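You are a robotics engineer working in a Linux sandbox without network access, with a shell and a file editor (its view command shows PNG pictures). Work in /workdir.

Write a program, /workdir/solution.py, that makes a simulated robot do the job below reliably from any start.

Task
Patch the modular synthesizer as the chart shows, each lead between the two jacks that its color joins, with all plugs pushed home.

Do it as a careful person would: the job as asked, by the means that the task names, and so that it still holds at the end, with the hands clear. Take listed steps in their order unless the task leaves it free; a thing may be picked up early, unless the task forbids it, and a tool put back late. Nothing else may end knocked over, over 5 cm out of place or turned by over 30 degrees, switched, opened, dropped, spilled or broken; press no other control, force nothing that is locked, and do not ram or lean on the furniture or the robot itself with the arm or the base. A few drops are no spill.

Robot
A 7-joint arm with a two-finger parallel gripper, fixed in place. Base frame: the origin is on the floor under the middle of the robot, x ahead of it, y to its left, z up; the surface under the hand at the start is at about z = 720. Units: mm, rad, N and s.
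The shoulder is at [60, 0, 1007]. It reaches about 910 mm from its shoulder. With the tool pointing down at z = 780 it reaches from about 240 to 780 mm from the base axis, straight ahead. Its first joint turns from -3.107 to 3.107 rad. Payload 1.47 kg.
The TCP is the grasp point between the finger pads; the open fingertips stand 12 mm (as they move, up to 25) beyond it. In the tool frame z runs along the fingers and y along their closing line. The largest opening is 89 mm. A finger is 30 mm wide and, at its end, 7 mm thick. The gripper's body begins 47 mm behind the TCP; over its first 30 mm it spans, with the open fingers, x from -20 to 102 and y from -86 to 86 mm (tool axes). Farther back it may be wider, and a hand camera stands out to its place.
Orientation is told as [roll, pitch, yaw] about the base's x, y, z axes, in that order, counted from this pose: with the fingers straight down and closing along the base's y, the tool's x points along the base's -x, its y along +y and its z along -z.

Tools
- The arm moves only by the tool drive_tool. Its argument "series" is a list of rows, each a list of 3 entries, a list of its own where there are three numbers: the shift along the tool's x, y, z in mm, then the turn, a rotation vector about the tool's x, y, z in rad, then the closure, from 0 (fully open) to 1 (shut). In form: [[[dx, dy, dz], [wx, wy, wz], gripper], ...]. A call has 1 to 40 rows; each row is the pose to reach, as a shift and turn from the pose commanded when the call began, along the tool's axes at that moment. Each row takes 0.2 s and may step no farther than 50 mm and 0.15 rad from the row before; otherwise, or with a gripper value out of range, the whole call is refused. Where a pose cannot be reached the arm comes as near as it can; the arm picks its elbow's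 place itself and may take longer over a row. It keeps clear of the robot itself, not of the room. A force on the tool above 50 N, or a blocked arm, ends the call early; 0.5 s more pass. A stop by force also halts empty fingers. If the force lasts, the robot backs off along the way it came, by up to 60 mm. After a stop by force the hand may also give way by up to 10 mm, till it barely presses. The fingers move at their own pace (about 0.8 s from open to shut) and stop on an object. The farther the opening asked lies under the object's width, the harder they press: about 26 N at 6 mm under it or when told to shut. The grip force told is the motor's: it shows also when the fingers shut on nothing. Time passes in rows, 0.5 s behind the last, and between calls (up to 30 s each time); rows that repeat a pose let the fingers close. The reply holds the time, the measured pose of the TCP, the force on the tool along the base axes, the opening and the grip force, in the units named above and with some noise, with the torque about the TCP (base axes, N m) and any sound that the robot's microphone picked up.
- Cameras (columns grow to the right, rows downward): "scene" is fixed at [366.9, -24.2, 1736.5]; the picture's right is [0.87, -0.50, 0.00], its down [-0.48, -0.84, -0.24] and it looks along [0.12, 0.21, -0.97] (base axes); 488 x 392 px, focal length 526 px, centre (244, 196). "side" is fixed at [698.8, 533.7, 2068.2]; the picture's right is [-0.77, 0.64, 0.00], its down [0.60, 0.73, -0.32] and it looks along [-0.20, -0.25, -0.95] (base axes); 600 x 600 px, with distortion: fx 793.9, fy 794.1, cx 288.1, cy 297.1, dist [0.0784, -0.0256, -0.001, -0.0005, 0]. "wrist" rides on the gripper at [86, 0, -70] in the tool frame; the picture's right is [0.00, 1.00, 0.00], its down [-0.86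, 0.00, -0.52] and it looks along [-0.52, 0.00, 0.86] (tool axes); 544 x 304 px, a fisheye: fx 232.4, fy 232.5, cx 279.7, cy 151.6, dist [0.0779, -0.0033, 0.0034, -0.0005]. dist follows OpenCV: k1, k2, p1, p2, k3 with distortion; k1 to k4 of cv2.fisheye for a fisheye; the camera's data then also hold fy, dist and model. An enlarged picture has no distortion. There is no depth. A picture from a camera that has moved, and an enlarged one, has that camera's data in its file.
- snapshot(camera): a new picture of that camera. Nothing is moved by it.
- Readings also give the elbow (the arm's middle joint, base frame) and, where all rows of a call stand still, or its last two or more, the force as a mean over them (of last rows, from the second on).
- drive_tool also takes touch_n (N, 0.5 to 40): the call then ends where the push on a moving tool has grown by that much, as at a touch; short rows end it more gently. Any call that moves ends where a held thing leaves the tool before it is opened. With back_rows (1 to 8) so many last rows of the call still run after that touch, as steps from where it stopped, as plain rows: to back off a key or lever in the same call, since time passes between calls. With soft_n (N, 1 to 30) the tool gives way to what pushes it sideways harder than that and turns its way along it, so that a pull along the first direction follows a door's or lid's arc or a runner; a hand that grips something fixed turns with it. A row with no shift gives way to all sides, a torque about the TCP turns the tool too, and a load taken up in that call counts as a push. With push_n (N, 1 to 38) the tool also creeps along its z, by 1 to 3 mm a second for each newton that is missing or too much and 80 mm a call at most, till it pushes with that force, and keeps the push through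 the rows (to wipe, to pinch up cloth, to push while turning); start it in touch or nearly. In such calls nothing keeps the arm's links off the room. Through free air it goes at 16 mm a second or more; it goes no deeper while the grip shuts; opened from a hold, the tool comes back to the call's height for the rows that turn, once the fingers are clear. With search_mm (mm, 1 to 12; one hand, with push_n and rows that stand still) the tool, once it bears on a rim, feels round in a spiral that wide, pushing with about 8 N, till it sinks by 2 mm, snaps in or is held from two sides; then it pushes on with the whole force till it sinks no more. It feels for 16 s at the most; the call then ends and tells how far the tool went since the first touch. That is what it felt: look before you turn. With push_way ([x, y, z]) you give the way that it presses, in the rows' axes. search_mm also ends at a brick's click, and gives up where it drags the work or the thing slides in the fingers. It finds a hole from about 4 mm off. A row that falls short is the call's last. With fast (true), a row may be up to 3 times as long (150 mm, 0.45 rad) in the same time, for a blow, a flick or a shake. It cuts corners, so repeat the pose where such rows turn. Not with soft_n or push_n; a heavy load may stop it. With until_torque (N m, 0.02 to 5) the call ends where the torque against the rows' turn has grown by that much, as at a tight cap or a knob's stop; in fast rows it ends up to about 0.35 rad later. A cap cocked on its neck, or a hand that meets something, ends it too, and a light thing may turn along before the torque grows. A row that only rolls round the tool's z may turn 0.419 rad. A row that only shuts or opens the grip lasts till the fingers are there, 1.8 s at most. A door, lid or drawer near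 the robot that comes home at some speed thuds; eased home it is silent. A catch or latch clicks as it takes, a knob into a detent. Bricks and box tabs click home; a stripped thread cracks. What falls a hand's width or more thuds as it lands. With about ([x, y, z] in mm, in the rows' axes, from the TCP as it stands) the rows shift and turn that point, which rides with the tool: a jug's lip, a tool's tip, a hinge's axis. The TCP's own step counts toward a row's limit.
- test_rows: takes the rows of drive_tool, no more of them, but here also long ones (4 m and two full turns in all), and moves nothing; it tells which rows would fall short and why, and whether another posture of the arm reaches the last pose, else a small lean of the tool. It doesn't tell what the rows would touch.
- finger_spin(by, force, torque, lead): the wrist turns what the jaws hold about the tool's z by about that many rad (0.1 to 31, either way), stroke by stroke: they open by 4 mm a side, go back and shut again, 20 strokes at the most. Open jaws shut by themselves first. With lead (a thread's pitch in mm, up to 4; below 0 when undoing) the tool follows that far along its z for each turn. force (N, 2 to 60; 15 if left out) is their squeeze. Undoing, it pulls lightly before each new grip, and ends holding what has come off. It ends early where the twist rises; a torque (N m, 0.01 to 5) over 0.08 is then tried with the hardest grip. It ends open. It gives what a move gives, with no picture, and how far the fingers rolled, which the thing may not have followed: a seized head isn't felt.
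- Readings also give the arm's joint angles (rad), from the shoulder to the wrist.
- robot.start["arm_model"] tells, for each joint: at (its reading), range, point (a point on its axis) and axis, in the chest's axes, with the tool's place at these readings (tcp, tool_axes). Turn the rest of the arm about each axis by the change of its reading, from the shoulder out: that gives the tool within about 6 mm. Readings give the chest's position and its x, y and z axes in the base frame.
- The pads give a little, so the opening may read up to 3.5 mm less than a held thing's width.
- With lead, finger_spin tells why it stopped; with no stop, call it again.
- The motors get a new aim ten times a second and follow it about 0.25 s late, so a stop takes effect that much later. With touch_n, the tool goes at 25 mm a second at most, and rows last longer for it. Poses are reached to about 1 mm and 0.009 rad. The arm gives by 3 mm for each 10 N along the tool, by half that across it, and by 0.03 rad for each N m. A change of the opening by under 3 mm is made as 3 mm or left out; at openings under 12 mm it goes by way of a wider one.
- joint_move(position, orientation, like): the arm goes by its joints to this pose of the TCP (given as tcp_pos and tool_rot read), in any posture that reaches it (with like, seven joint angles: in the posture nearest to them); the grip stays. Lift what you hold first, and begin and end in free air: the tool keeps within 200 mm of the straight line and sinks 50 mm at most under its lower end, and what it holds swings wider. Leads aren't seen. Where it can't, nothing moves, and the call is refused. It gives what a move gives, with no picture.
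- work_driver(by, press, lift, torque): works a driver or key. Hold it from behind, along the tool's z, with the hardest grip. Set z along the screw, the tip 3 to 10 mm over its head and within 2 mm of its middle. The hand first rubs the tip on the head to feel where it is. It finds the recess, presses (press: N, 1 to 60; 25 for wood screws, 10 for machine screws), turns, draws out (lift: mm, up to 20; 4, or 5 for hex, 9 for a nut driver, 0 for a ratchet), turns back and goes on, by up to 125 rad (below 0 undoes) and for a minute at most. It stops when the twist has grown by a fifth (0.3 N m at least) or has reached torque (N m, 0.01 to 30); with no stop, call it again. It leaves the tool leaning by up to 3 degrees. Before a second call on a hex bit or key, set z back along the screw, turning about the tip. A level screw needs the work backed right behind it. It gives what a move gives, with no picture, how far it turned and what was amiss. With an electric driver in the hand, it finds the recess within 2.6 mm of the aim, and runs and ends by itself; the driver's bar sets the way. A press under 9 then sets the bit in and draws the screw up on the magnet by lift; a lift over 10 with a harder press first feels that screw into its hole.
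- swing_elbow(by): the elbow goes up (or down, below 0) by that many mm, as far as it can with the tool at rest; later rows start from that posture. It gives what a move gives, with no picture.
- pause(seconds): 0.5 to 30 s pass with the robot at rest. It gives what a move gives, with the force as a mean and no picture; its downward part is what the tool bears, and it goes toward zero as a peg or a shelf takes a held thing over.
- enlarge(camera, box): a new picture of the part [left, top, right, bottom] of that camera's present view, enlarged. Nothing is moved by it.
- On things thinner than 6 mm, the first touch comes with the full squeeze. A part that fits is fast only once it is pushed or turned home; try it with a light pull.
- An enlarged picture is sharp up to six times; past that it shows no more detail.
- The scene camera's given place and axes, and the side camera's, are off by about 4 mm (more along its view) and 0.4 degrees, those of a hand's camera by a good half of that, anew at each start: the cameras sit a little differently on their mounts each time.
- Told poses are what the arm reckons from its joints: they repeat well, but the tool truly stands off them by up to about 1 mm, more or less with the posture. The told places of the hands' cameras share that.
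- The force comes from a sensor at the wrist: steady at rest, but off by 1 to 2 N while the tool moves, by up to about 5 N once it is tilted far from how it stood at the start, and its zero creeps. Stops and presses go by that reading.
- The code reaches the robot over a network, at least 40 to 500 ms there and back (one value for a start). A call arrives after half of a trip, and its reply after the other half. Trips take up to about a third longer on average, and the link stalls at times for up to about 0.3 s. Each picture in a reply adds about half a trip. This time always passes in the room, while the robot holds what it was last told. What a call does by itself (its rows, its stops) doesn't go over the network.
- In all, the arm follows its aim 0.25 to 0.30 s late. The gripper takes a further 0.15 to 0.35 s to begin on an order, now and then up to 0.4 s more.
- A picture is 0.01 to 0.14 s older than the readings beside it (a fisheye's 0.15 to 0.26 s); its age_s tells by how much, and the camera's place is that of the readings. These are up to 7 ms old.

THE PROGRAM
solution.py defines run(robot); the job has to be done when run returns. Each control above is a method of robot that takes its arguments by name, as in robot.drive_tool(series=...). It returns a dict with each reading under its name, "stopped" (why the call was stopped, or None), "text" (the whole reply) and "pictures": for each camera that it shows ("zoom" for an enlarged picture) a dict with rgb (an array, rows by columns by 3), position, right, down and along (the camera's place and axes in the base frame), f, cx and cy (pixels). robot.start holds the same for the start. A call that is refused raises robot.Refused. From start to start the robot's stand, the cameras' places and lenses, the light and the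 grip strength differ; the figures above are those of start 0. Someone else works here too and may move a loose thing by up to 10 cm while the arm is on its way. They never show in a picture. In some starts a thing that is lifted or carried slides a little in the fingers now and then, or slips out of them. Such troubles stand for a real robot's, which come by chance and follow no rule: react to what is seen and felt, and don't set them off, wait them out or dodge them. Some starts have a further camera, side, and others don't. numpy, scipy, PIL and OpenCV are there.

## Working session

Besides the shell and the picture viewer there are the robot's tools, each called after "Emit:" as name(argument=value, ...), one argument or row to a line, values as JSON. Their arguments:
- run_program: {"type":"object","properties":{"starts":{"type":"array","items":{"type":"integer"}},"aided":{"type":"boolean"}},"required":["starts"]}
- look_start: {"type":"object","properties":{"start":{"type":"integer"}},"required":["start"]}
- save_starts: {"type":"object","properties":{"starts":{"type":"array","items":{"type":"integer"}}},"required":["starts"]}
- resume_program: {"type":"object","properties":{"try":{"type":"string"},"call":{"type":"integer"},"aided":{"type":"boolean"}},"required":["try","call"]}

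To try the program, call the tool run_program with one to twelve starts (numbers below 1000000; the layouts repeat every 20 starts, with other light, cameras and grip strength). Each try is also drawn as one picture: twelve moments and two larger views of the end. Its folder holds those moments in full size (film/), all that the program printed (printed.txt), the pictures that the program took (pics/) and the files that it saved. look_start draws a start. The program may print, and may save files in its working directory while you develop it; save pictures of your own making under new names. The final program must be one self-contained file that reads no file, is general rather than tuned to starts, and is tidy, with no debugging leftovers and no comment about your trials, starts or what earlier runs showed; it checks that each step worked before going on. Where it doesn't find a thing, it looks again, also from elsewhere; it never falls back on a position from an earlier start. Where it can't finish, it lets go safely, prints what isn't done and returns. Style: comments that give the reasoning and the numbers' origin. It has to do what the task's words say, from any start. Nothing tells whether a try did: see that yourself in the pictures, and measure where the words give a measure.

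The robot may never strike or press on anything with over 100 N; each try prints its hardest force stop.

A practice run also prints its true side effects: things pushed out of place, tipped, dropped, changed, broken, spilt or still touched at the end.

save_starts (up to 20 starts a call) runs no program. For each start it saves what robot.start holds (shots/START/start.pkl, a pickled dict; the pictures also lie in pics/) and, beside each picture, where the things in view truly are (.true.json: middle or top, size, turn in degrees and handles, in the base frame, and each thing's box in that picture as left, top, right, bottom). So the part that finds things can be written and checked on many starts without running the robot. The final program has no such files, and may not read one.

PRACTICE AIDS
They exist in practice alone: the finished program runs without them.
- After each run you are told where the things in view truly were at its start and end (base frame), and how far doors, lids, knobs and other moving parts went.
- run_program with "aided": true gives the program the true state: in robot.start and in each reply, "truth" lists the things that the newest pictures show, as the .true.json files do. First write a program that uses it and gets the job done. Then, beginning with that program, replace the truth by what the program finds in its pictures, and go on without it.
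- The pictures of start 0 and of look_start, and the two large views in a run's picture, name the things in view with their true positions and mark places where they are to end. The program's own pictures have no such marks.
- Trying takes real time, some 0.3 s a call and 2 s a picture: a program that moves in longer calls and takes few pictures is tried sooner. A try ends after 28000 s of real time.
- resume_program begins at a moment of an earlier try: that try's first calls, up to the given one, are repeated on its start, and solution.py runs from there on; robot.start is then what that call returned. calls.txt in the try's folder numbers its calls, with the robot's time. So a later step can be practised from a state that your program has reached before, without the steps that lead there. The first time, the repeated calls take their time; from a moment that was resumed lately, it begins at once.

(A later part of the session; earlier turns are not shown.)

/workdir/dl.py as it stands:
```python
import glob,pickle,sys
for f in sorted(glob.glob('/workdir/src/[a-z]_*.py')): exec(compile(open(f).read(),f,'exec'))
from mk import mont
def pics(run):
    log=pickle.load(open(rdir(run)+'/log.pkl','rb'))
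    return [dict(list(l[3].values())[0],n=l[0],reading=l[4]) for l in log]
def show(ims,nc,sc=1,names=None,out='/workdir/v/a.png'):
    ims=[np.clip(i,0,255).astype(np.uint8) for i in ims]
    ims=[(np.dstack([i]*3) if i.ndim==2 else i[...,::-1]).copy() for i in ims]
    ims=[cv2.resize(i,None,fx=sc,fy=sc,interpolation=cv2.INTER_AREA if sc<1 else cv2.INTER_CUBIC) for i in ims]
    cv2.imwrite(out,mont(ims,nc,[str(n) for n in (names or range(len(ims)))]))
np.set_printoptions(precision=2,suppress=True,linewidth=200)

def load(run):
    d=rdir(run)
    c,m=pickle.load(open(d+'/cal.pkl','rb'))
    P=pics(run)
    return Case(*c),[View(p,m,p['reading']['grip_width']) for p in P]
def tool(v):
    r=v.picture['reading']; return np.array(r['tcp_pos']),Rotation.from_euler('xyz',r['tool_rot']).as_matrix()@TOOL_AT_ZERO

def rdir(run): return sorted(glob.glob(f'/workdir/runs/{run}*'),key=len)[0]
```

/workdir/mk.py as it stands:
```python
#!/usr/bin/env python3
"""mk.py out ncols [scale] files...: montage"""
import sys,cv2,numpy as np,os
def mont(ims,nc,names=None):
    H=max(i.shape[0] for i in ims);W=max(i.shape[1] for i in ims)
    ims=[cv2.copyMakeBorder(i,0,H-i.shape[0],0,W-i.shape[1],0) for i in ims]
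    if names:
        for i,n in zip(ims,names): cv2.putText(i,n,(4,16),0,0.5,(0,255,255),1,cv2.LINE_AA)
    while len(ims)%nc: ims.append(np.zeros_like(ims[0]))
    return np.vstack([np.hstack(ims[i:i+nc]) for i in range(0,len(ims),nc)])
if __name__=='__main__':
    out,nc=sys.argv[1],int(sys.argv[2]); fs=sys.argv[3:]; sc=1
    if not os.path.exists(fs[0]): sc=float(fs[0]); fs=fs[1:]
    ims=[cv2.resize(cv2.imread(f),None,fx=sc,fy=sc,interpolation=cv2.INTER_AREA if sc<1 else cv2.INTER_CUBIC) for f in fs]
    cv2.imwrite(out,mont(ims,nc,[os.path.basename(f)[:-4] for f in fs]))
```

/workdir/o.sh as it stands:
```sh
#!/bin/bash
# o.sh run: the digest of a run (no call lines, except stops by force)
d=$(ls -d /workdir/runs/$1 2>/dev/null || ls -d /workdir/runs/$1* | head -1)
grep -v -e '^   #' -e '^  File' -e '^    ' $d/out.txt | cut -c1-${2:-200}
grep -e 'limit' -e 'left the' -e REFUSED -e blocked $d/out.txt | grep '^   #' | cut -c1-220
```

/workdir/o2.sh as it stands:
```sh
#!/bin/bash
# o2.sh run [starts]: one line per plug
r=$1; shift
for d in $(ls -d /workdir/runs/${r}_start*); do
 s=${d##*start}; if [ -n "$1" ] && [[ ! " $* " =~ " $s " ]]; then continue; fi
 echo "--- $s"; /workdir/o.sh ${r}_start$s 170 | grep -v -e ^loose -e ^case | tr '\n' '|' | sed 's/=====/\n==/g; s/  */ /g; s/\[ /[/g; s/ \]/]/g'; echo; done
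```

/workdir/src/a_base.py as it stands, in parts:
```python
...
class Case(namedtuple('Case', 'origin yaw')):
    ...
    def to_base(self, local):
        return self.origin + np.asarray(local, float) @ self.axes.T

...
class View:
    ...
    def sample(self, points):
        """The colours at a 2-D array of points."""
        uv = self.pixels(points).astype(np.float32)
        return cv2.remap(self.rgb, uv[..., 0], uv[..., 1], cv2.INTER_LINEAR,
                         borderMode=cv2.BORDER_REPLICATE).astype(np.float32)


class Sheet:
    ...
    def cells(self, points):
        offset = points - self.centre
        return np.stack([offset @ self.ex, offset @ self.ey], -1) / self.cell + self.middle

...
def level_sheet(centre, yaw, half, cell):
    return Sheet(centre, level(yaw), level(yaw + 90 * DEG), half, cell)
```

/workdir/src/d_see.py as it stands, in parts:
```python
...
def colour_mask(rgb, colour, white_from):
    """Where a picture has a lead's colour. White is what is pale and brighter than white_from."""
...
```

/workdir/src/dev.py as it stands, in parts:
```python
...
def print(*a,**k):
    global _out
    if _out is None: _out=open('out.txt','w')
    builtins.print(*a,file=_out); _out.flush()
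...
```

View /workdir/start0/pics/000_side.png

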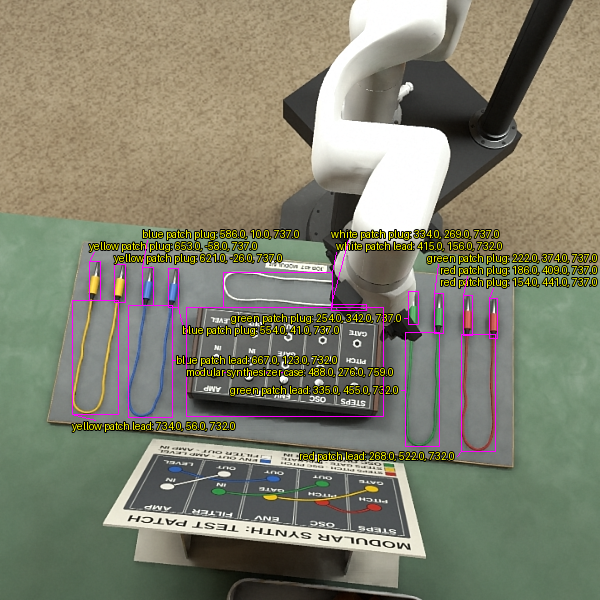

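```bash
cd /workdir && ./o2.sh 025 5 1 | sed 's/close \[[^|]*|ground[^|]*|T picked[^|]*|//; s/miss[^|]*|//g; s/deep[^|]*|//g' | cut -c1-500; grep -n -e ^case -e ==== -e loose runs/025_start5/out.txt | cut -c1-200 | head -40; grep -e ^loose -e ==== -e TROUBLE runs/025_start1/out.txt | cut -c1-250
```

```text
--- 1

== red (1, 1)|T swung (-0.2,13.8) 25|guess 15.9|yaw -100 bend -107|T hover (0.4,13.2) 25|touch [-0.3 -0.5 -1.2] 15.6|soft [-0.3 -0.6 -1.2] 15.6|T touch (0.5,12.8) 25|search [-5.2 -0.2 -7.6] 16.3|in [-5. -0.2 -7.7] 16.2|T in (0.5,13.4) 25|T boot 788.0 83|leave None |T home 788.0 83|TROUBLE the red plug did not snap into jack (1, 1)|TROUBLE no loose yellow plug is in sight|
== green (3, 1)|T swung (-0.2,13.8) 26|guess 15.2|yaw -110 bend -117|T hover (0.2,13.9) 28|touch [-0.1 -0.6 -1.] 15.3|soft [-0.2 -0.7 -1.1] 15.2|T touch (-0.4,14.2) 29|search [-7.7 0.2 -6.4] 15.5|in [-7.7 0.1 -6.4] 15.5|T in (0.1,13.8) 30|T boot 788.0 83|leave None |T home 788.0 83|TROUBLE the green plug did not snap into jack (3, 1)|
== white (4, 1)|T swung (-1.1,13.4) 24|guess 14.0|yaw 50 bend -2|T hover (-1.3,12.6) 24|touch [0.3 0.1 -1.8] 14.2|soft [0.4 0.2 -1.8] 13.9|T touch (-1.0,13.6) 24|search [-5. -1. -8.1] 14.6|in [-4.9 -1. -8.] 14.9|T in (-1.8,12.6) 25|T boot 809.0 10|push 8 22.6 8.1 |leave None |T home 807.0 1|TROUBLE the white plug did not snap into jack (4, 1)|
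== blue (2, 0)|T swung (0.2,13.2) 24|guess 15.4|yaw -70 bend 108|T hover (0.2,14.4) 28|touch [0.5 0.1 -1.] 15.4|soft [0.5 0.3 -1.1] 15.1|T touch (0.8,13.9) 28|search [5. -4. -1.6] 14.9|TROUBLE no entry|
--- 5

== red (1, 1)|T swung (-0.3,13.9) 23|guess 15.1|yaw -110 bend -117|T hover (-0.4,14.3) 25|touch [-0.7 0.4 -0.6] 15.6|soft [-0.8 0.2 -0.6] 15.3|T touch (-0.4,14.2) 25|search [-6.6 -0.6 -6.8] 16.2|in [-6.5 -0.5 -6.8] 16.6|T in (-0.4,14.0) 27|T boot 810.0 9|push 8 25.8 7.0 |leave None |T home 810.0 12|TROUBLE the red plug did not snap into jack (1, 1)|
== yellow (2, 1)|T swung (-0.7,13.7) 23|guess 15.7|yaw -80 bend 106|T hover (-2.0,13.2) 23|touch [-0.4 0.2 -1.1] 16.0|soft [-3.5 -0.3 -4.5] 16.7|T touch (-1.0,13.4) 24|search [-1.7 -0.8 -11.7] 16.3|in [-1. -0.2 -20.5] 17.1|T in (-1.0,13.5) 18|T boot 796.0 1|push 8 9.9 8.6 |push 22 -0.1 8.6 snap|leave stopped in row 5: the force on the tool changed by as much as was asked; the commanded pose now lies on the row's line, as far along as the tool got snap|T home 786.0 0|
== yellow (0, 0)|T swung (0.4,14.2) 26|guess 15.4|yaw -70 bend 86|T hover (1.3,14.7) 28|touch [-3.1 -1.4 11.4] 15.9|soft [-3.7 -0.7 11.3] 16.1|T touch (1.1,13.7) 28|search [-4.4 -3.6 4.] 16.6|TROUBLE no entry|TROUBLE no loose green plug is in sight|
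== white (4, 1)|close [117.7 -84.5 -45.3] -161.1 -4.8|TROUBLE the white plug lies too near the case|
== blue (4, 0)|T swung (1.3,7.3) 20|guess 10.8|yaw -50 bend 93|T hover (1.7,6.3) 21|touch [0.2 0.5 1.3] 10.8|soft [0.1 0.7 1.2] 10.4|T touch (1.3,6.5) 20|search [-5.7 0.6 -5.8] 12.0|in [-5.4 0.2 -6.] 12.1|T in (1.4,6.2) 21|T boot 795.0 93|leave None |T home 795.0 93|TROUBLE the blue plug did not snap into jack (4, 0)| #81 shift n=9 {'push_n': 2, 'soft_n': 1, 'push_way': [0.013999542671148512, -0.005999376013196674, 0.9998840034186223]} t=161.1 p=[-59.6 6.6 82.3] F=[-2.5 -1. 4.2] w=0.0 q=[0.6 0.6
27:loose r(-307,-109,-47;-90) r(-353,-109,-46;-90) g(-211,-109,-48;-90) g(-257,-109,-46;-90) w(-92,-113,-45;-180)
31:loose r(-307,-109,-47;-90) r(-353,-109,-46;-90) y(353,-109,-46;-90) y(308,-109,-46;-90) g(-211,-109,-48;-90) g(-257,-109,-46;-90) b(257,-109,-47;-90) b(212,-109,-47;-90) w(-92,-113,-45;-180)
35:loose r(-307,-109,-47;-90) r(-353,-109,-46;-90) y(353,-109,-46;-90) y(308,-109,-46;-90) g(-211,-109,-48;-90) g(-257,-109,-46;-90) b(257,-109,-47;-90) b(212,-109,-47;-90) w(-93,-113,-44;-180) w(-98,
41:case moved [-0.2 -0.3] -0.0
45:loose r(-307,-108,-43;-90) r(-352,-108,-43;-90) y(353,-109,-46;-90) y(308,-109,-46;-90) g(-211,-108,-44;-90) g(-257,-108,-45;-90) b(257,-109,-47;-90) b(212,-109,-47;-90) w(-93,-113,-44;-180) w(-97,
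46:===== red (1, 1)
75:case [ 0.3 -0.3]
121:case moved [-0.2  0.7] -0.0
125:loose r(-352,-109,-43;-90) y(353,-109,-43;-90) y(308,-109,-43;-90) g(-211,-109,-44;-90) g(-257,-109,-45;-90) b(257,-109,-44;-90) b(212,-109,-44;-90) w(-93,-113,-44;-180) w(-97,-159,-56;-180)
126:===== yellow (2, 1)
156:case [ 0.7 -0.3]
200:case moved [-0.7  0.3] -0.0
204:loose r(-352,-109,-43;-90) g(-211,-109,-44;-90) g(-257,-109,-45;-90) b(258,-109,-43;-87) b(212,-109,-43;-89) w(-93,-113,-44;-180) w(-97,-159,-56;-180)
208:loose r(-352,-109,-43;-90) g(-211,-109,-44;-90) g(-257,-109,-45;-90) b(258,-109,-43;-87) b(212,-109,-43;-89) w(-94,-113,-46;-180) w(-98,-159,-55;-180)
212:loose r(-352,-109,-54;-146) g(-211,-109,-49;-90) g(-257,-109,-46;-90) b(258,-109,-43;-87) b(212,-109,-43;-89) w(-92,-114,-46;-179) w(-98,-159,-55;-180)
216:loose r(-352,-109,-54;-146) y(215,10,-41;-50) g(-211,-109,-49;-90) g(-257,-109,-46;-90) b(257,-109,-46;-87) b(212,-109,-47;-90) w(-92,-114,-46;-179) w(-98,-159,-55;-180)
217:===== yellow (0, 0)
246:case None
271:case moved [-128.2  -76.9] -20.1
275:loose r(-206,-107,-48;-85) b(373,101,-46;-67) b(330,85,-47;-70)
279:loose r(-206,-107,-48;-85) y(173,-96,-52;-154) b(373,101,-46;-67) b(330,85,-47;-70) w(59,-83,-44;-161)
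283:loose r(-204,-107,-44;-84) y(173,-96,-52;-154) b(373,101,-46;-67) b(330,85,-47;-70) w(59,-83,-44;-161)
287:loose r(-204,-107,-44;-84) y(171,-96,-60;-153) b(373,101,-46;-67) b(330,85,-47;-70) w(59,-83,-44;-161)
288:TROUBLE no loose green plug is in sight
295:case moved [-57.2   1.3] 0.0
299:loose r(-146,-108,-44;-84) y(230,-97,-52;-155) b(431,100,-46;-67) b(388,84,-47;-70) w(116,-85,-43;-160)
303:loose r(-146,-108,-44;-84) y(230,-97,-52;-155) b(431,100,-46;-67) b(388,84,-47;-70) w(116,-85,-43;-161)
307:loose r(-146,-108,-44;-84) y(230,-97,-52;-155) b(431,100,-46;-67) b(388,84,-47;-70) w(116,-85,-43;-161)
311:loose r(-146,-108,-44;-84) y(230,-97,-57;-154) b(431,100,-46;-67) b(388,84,-47;-70) w(111,-86,-52;-163)
312:===== white (4, 1)
323:case moved [ 0.2 -0.2] -0.0
327:loose r(-147,-108,-44;-84) y(230,-97,-57;-154) b(430,101,-43;-67) b(388,85,-43;-71) w(110,-85,-52;-163)
328:===== blue (4, 0)
362:case [-7.8  3. ]
408:case moved [ 2.  -4.1] 0.9
loose r(-307,-108,-44;-90) r(-353,-108,-46;-90) g(-257,-108,-46;-90) g(-211,-108,-48;-90)
loose r(-307,-108,-44;-90) r(-353,-108,-46;-90) g(-257,-108,-46;-90) g(-211,-108,-48;-90) b(256,-110,-46;-90) b(210,-111,-48;-90)
loose r(-307,-108,-44;-90) r(-353,-108,-46;-90) g(-257,-108,-46;-90) g(-211,-108,-48;-90) b(256,-110,-46;-90) b(210,-111,-48;-90) w(-95,-113,-43;-180) w(-94,-158,-42;-179)
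loose r(-307,-107,-43;-90) r(-352,-107,-43;-90) g(-212,-107,-43;-90) g(-257,-107,-43;-90) b(256,-110,-46;-90) b(211,-110,-48;-90) w(-94,-113,-43;-180) w(-94,-158,-42;-179)
===== red (1, 1)
TROUBLE the red plug did not snap into jack (1, 1)
loose r(-352,-107,-43;-90) g(-212,-107,-43;-90) g(-257,-107,-43;-90) b(256,-110,-46;-90) b(211,-111,-48;-90) w(-98,-112,-53;-179) w(-94,-158,-42;180)
loose r(-350,-109,-53;-145) g(-211,-108,-49;-90) g(-257,-108,-47;-90) b(256,-110,-46;-90) b(211,-111,-48;-90) w(-98,-112,-53;-179) w(-94,-158,-42;180)
loose r(-350,-109,-53;-145) g(-211,-108,-49;-90) g(-257,-108,-47;-90) b(256,-111,-47;-90) b(211,-111,-48;-90) w(-98,-112,-53;-179) w(-94,-158,-42;180)
TROUBLE no loose yellow plug is in sight
loose r(-352,-109,-54;-144) g(-212,-108,-44;-90) g(-257,-108,-44;-90) b(257,-111,-47;-90) b(211,-111,-48;-90) w(-93,-112,-44;-180) w(-94,-158,-42;180)
===== green (3, 1)
TROUBLE the green plug did not snap into jack (3, 1)
loose r(-352,-109,-54;-144) g(-246,-106,-49;-117) g(-258,-108,-44;-90) b(256,-111,-47;-90) b(210,-111,-48;-90) w(-94,-113,-41;-180) w(-94,-158,-41;180)
===== white (4, 1)
TROUBLE the white plug did not snap into jack (4, 1)
loose r(-352,-109,-54;-144) g(-246,-107,-49;-117) g(-257,-108,-44;-90) b(257,-109,-43;-90) b(212,-109,-43;-90) w(-94,-158,-41;-180)
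===== blue (2, 0)
TROUBLE no entry
```

View /workdir/runs/025_start5/film.png

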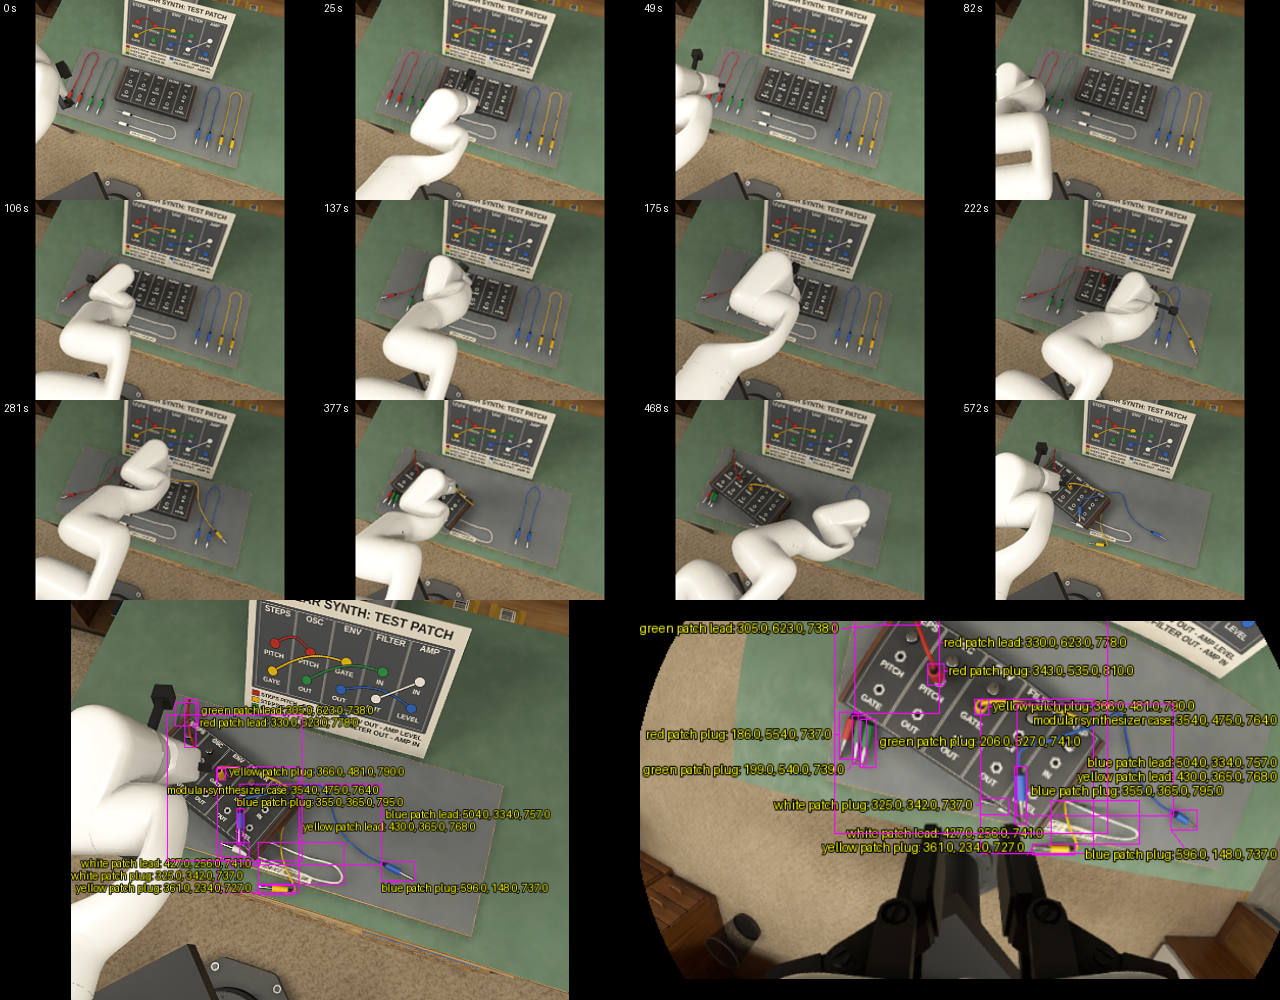

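```bash
cd /workdir && sed -n 196,250p runs/025_start5/out.txt | cut -c1-170; cat > /tmp/a.py <<'E'
exec(open('/workdir/dl.py').read())
c,V=load('025_start5')
ims=[v for v in V if 100<v.picture['n']<135]
print([(v.picture['n'],v.picture['reading']['label']) for v in ims])
c1,V1=load('025_start1')
l=[v for v in V1 if v.picture['reading']['label']=='look'][7:9]
show([v.rgb for v in ims if v.rgb.shape[0]==544][:7]+[v.rgb for v in l],3,0.7)
E
python3 /tmp/a.py
```

```text
   #139 tidy_posture n=0  t=292.2 p=[  -0.3 -120.3  220.6] F=[-0.4  0.2 -0.1] w=25.4 q=[ 0.7  0.  -0.   1.9 -0.   1.2 -0. ]  
   #140 test None
   #141 move n=6  t=294.9 p=[ -6.4 -74.2 249.8] F=[-0.2  0.3  0.2] w=25.4 q=[ 0.7 -0.  -0.   2.  -0.   0.9  0. ]  
   #142 enlarge pic31 look
case moved [-0.7  0.3] -0.0
   #143 test None
   #144 move n=12  t=299.8 p=[ 312.  -159.7  205.5] F=[ 0.2 -0.3 -0.1] w=25.4 q=[ 0.4  0.2 -0.3  1.9  0.1  0.8 -0.1]  
   #145 enlarge pic32 look
loose r(-352,-109,-43;-90) g(-211,-109,-44;-90) g(-257,-109,-45;-90) b(258,-109,-43;-87) b(212,-109,-43;-89) w(-93,-113,-44;-180) w(-97,-159,-56;-180)
   #146 test None
   #147 move n=12  t=304.6 p=[  -8.3 -203.8  207.4] F=[-0.5  0.2 -0.1] w=25.4 q=[ 0.6 -0.4  0.   2.5  0.   0.8 -0. ]  
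   #148 enlarge pic33 look
loose r(-352,-109,-43;-90) g(-211,-109,-44;-90) g(-257,-109,-45;-90) b(258,-109,-43;-87) b(212,-109,-43;-89) w(-94,-113,-46;-180) w(-98,-159,-55;-180)
   #149 test None
   #150 move n=10  t=309.1 p=[-245.2 -139.8  207.7] F=[-0.2  0.2  0.1] w=25.4 q=[ 0.9 -0.1  0.3  2.2  0.1  0.8 -0. ]  
   #151 enlarge pic34 look
loose r(-352,-109,-54;-146) g(-211,-109,-49;-90) g(-257,-109,-46;-90) b(258,-109,-43;-87) b(212,-109,-43;-89) w(-92,-114,-46;-179) w(-98,-159,-55;-180)
   #152 test None
   #153 move n=16  t=314.8 p=[ 235.2 -135.2  208.8] F=[ 0.2 -0.4  0.1] w=25.4 q=[ 0.4  0.1 -0.2  2.   0.   0.8 -0. ]  
   #154 enlarge pic35 look
loose r(-352,-109,-54;-146) y(215,10,-41;-50) g(-211,-109,-49;-90) g(-257,-109,-46;-90) b(257,-109,-46;-87) b(212,-109,-47;-90) w(-92,-114,-46;-179) w(-98,-159,-55;-180)
===== yellow (0, 0)
   #155 move n=21  t=320.9 p=[211.   16.6  31.5] F=[-0.1 -0.1 -0.2] w=25.4 q=[ 0.6  0.9 -0.3  1.2  0.3  1.1  1.9]  
   #156 enlarge pic36 close_look
close [215.4  10.7 -40.9] -50.3 -1.7
   #157 move n=6  t=323.9 p=[222.4   1.9 -18.3] F=[-0.5  0.2  0.1] w=25.4 q=[ 0.5  0.9 -0.3  1.3  0.3  1.   1.9]  
   #158 shift n=12 {'touch_n': 2.5} t=326.1 p=[222.5   1.9 -21.1] F=[-0.8  0.2  0.9] w=25.4 q=[ 0.5  0.9 -0.3  1.3  0.3  1.   1.9]  stopped in row 6: the force on the too
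ground 3.9
   #159 shift n=2  t=327.5 p=[222.7   2.  -20.1] F=[-0.3 -0.2  0. ] w=25.4 q=[ 0.5  0.9 -0.3  1.3  0.3  1.   1.9]  
   #160 shift n=3  t=329.7 p=[222.7   2.1 -20.1] F=[-0.4  0.1  0.1] w=14.0 q=[ 0.5  0.9 -0.3  1.3  0.3  1.   1.9]  
   #161 enlarge pic37 _dev
T picked (-1.6,19.0) 90
   #162 move n=14  t=334.4 p=[162.5 -55.2  36.6] F=[ 0.3 -0.7  1.3] w=14.0 q=[ 0.8  0.5 -0.4  1.9 -0.2  0.7  1.5]  
   #163 move n=2  t=335.8 p=[162.8 -55.2  36.2] F=[ 0.2 -0.5  1.7] w=14.0 q=[ 0.8  0.5 -0.4  1.9 -0.2  0.7  1.5]  
   #164 move n=2  t=337.2 p=[161.2 -54.4  35.4] F=[0.2 0.1 1.3] w=14.0 q=[ 0.8  0.5 -0.4  1.9 -0.2  0.7  1.5]  
   #165 move n=2  t=338.7 p=[162.8 -55.   35.7] F=[0.1 0.4 1.2] w=14.0 q=[ 0.8  0.5 -0.4  1.9 -0.2  0.7  1.5]  
   #166 shift n=7  t=341.1 p=[166.9 -54.6  27.2] F=[-4.5 -1.9 11.9] w=14.0 q=[ 0.8  0.6 -0.4  1.9 -0.2  0.7  1.5]  
   #167 shift n=16  t=345.3 p=[176.8 -51.6   3.8] F=[ 3.1 -0.6 13.9] w=13.7 q=[ 0.8  0.6 -0.3  1.8 -0.2  0.6  1.5]  
miss [-2.8  3.4  4.7] [  7.2  -1.8 -12.2]
   #168 shift n=4  t=347.1 p=[177.7 -55.1  -6.1] F=[ 3.5 -3.3  6.9] w=13.7 q=[ 0.8  0.6 -0.3  1.9 -0.2  0.6  1.5]  
miss [-0.2 -0.1 -4.9] [ 6.9 -0.1 -4.8]
   #169 shift n=3  t=348.7 p=[182.5 -55.3  -7.5] F=[0.  0.2 0.1] w=13.7 q=[ 0.8  0.6 -0.3  1.8 -0.2  0.6  1.5]  
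   #170 shift n=5  t=350.7 p=[167.5 -56.   35.1] F=[ 0.2 -0.1 -0.6] w=13.7 q=[ 0.8  0.5 -0.4  1.9 -0.2  0.7  1.5]  
   #171 enlarge pic38 _dev
T swung (0.4,14.2) 26
guess 15.4
   #172 test None
yaw -70 bend 86
   #173 move n=25  t=357.9 p=[-126.7   18.8  197.7] F=[10.1 -8.  -5.3] w=13.7 q=[ 1.1  0.3 -0.2  1.7  0.2  0.9  2.8]  
   #174 snapshot pic39 insert
case None
   #175 move n=9  t=361.6 p=[-123.9  -39.1   75.4] F=[ 0.1 -0.7 -0.3] w=13.7 q=[ 1.1  0.3 -0.3  2.1  0.3  0.5  2.7]  
   #176 enlarge pic40 _dev
T hover (1.3,14.7) 28
   #177 move n=4  t=364.1 p=[-116.5  -36.8   59.7] F=[-1.   1.6  7.6] w=13.7 q=[ 1.1  0.3 -0.2  2.1  0.3  0.5  2.6]  
[(103, 'picked yellow'), (111, 'swung yellow'), (114, 'above yellow'), (116, 'hover yellow'), (121, 'touch yellow'), (127, 'in yellow'), (131, 'boot yellow')]
```

View /workdir/v/a.png

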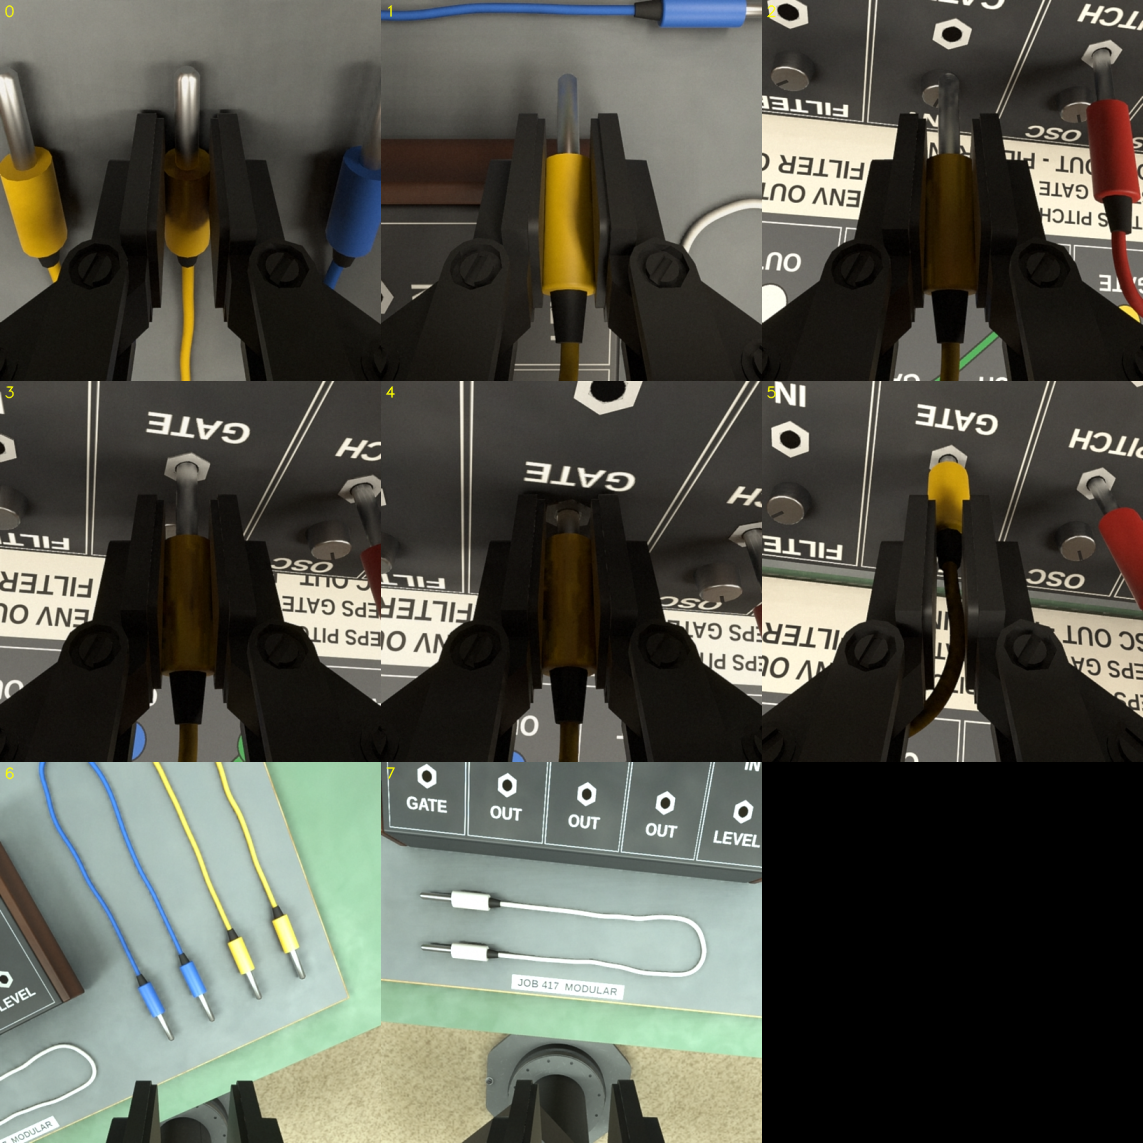

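```bash
cd /workdir && cat > /tmp/a.py <<'E'
exec(open('/workdir/dl.py').read())
c,V=load('025_start5')
ims=[v for v in V if v.picture['n'] in (142,145,154,171,174)]
c1,V1=load('025_start1')
v=[v for v in V1 if v.picture['reading']['label']=='look'][7]
sheet=level_sheet(c1.to_base([270,-80,-43]),c1.yaw,(240,240),1.0)
rgb=v.sample(sheet.points)
m=colour_mask(rgb,'yellow',0)
hsv=cv2.cvtColor(rgb,cv2.COLOR_RGB2HSV)
for x in (308,353):
    i,j=np.round(sheet.cells(c1.to_base([x,-109,-43]))).astype(int)
    print(rgb[j,i-8:i+9:2],hsv[j,i-8:i+9:2].T)
show([v.rgb for v in ims]+[m*255],3,0.7)
E
python3 /tmp/a.py
```

```text
[[147. 140.  80.]
 [255. 247.  97.]
 [255. 255. 158.]
 [255. 254. 186.]
 [254. 254. 197.]
 [255. 255. 177.]
 [255. 255. 130.]
 [227. 223. 116.]
 [147. 159. 148.]] [[ 53.73  56.96  60.    59.13  60.    60.    60.    57.84 125.  ]
 [  0.46   0.62   0.38   0.27   0.22   0.31   0.49   0.49   0.08]
 [147.   255.   255.   255.   254.   255.   255.   227.   159.  ]]
[[174. 160.  78.]
 [255. 250.  97.]
 [255. 255. 160.]
 [254. 255. 187.]
 [255. 255. 203.]
 [255. 255. 191.]
 [255. 255. 145.]
 [239. 241. 134.]
 [161. 175. 165.]] [[ 51.25  58.1   60.    60.88  60.    60.    60.    61.12 137.14]
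 [  0.55   0.62   0.37   0.27   0.2    0.25   0.43   0.44   0.08]
 [174.   255.   255.   255.   255.   255.   255.   241.   175.  ]]
```

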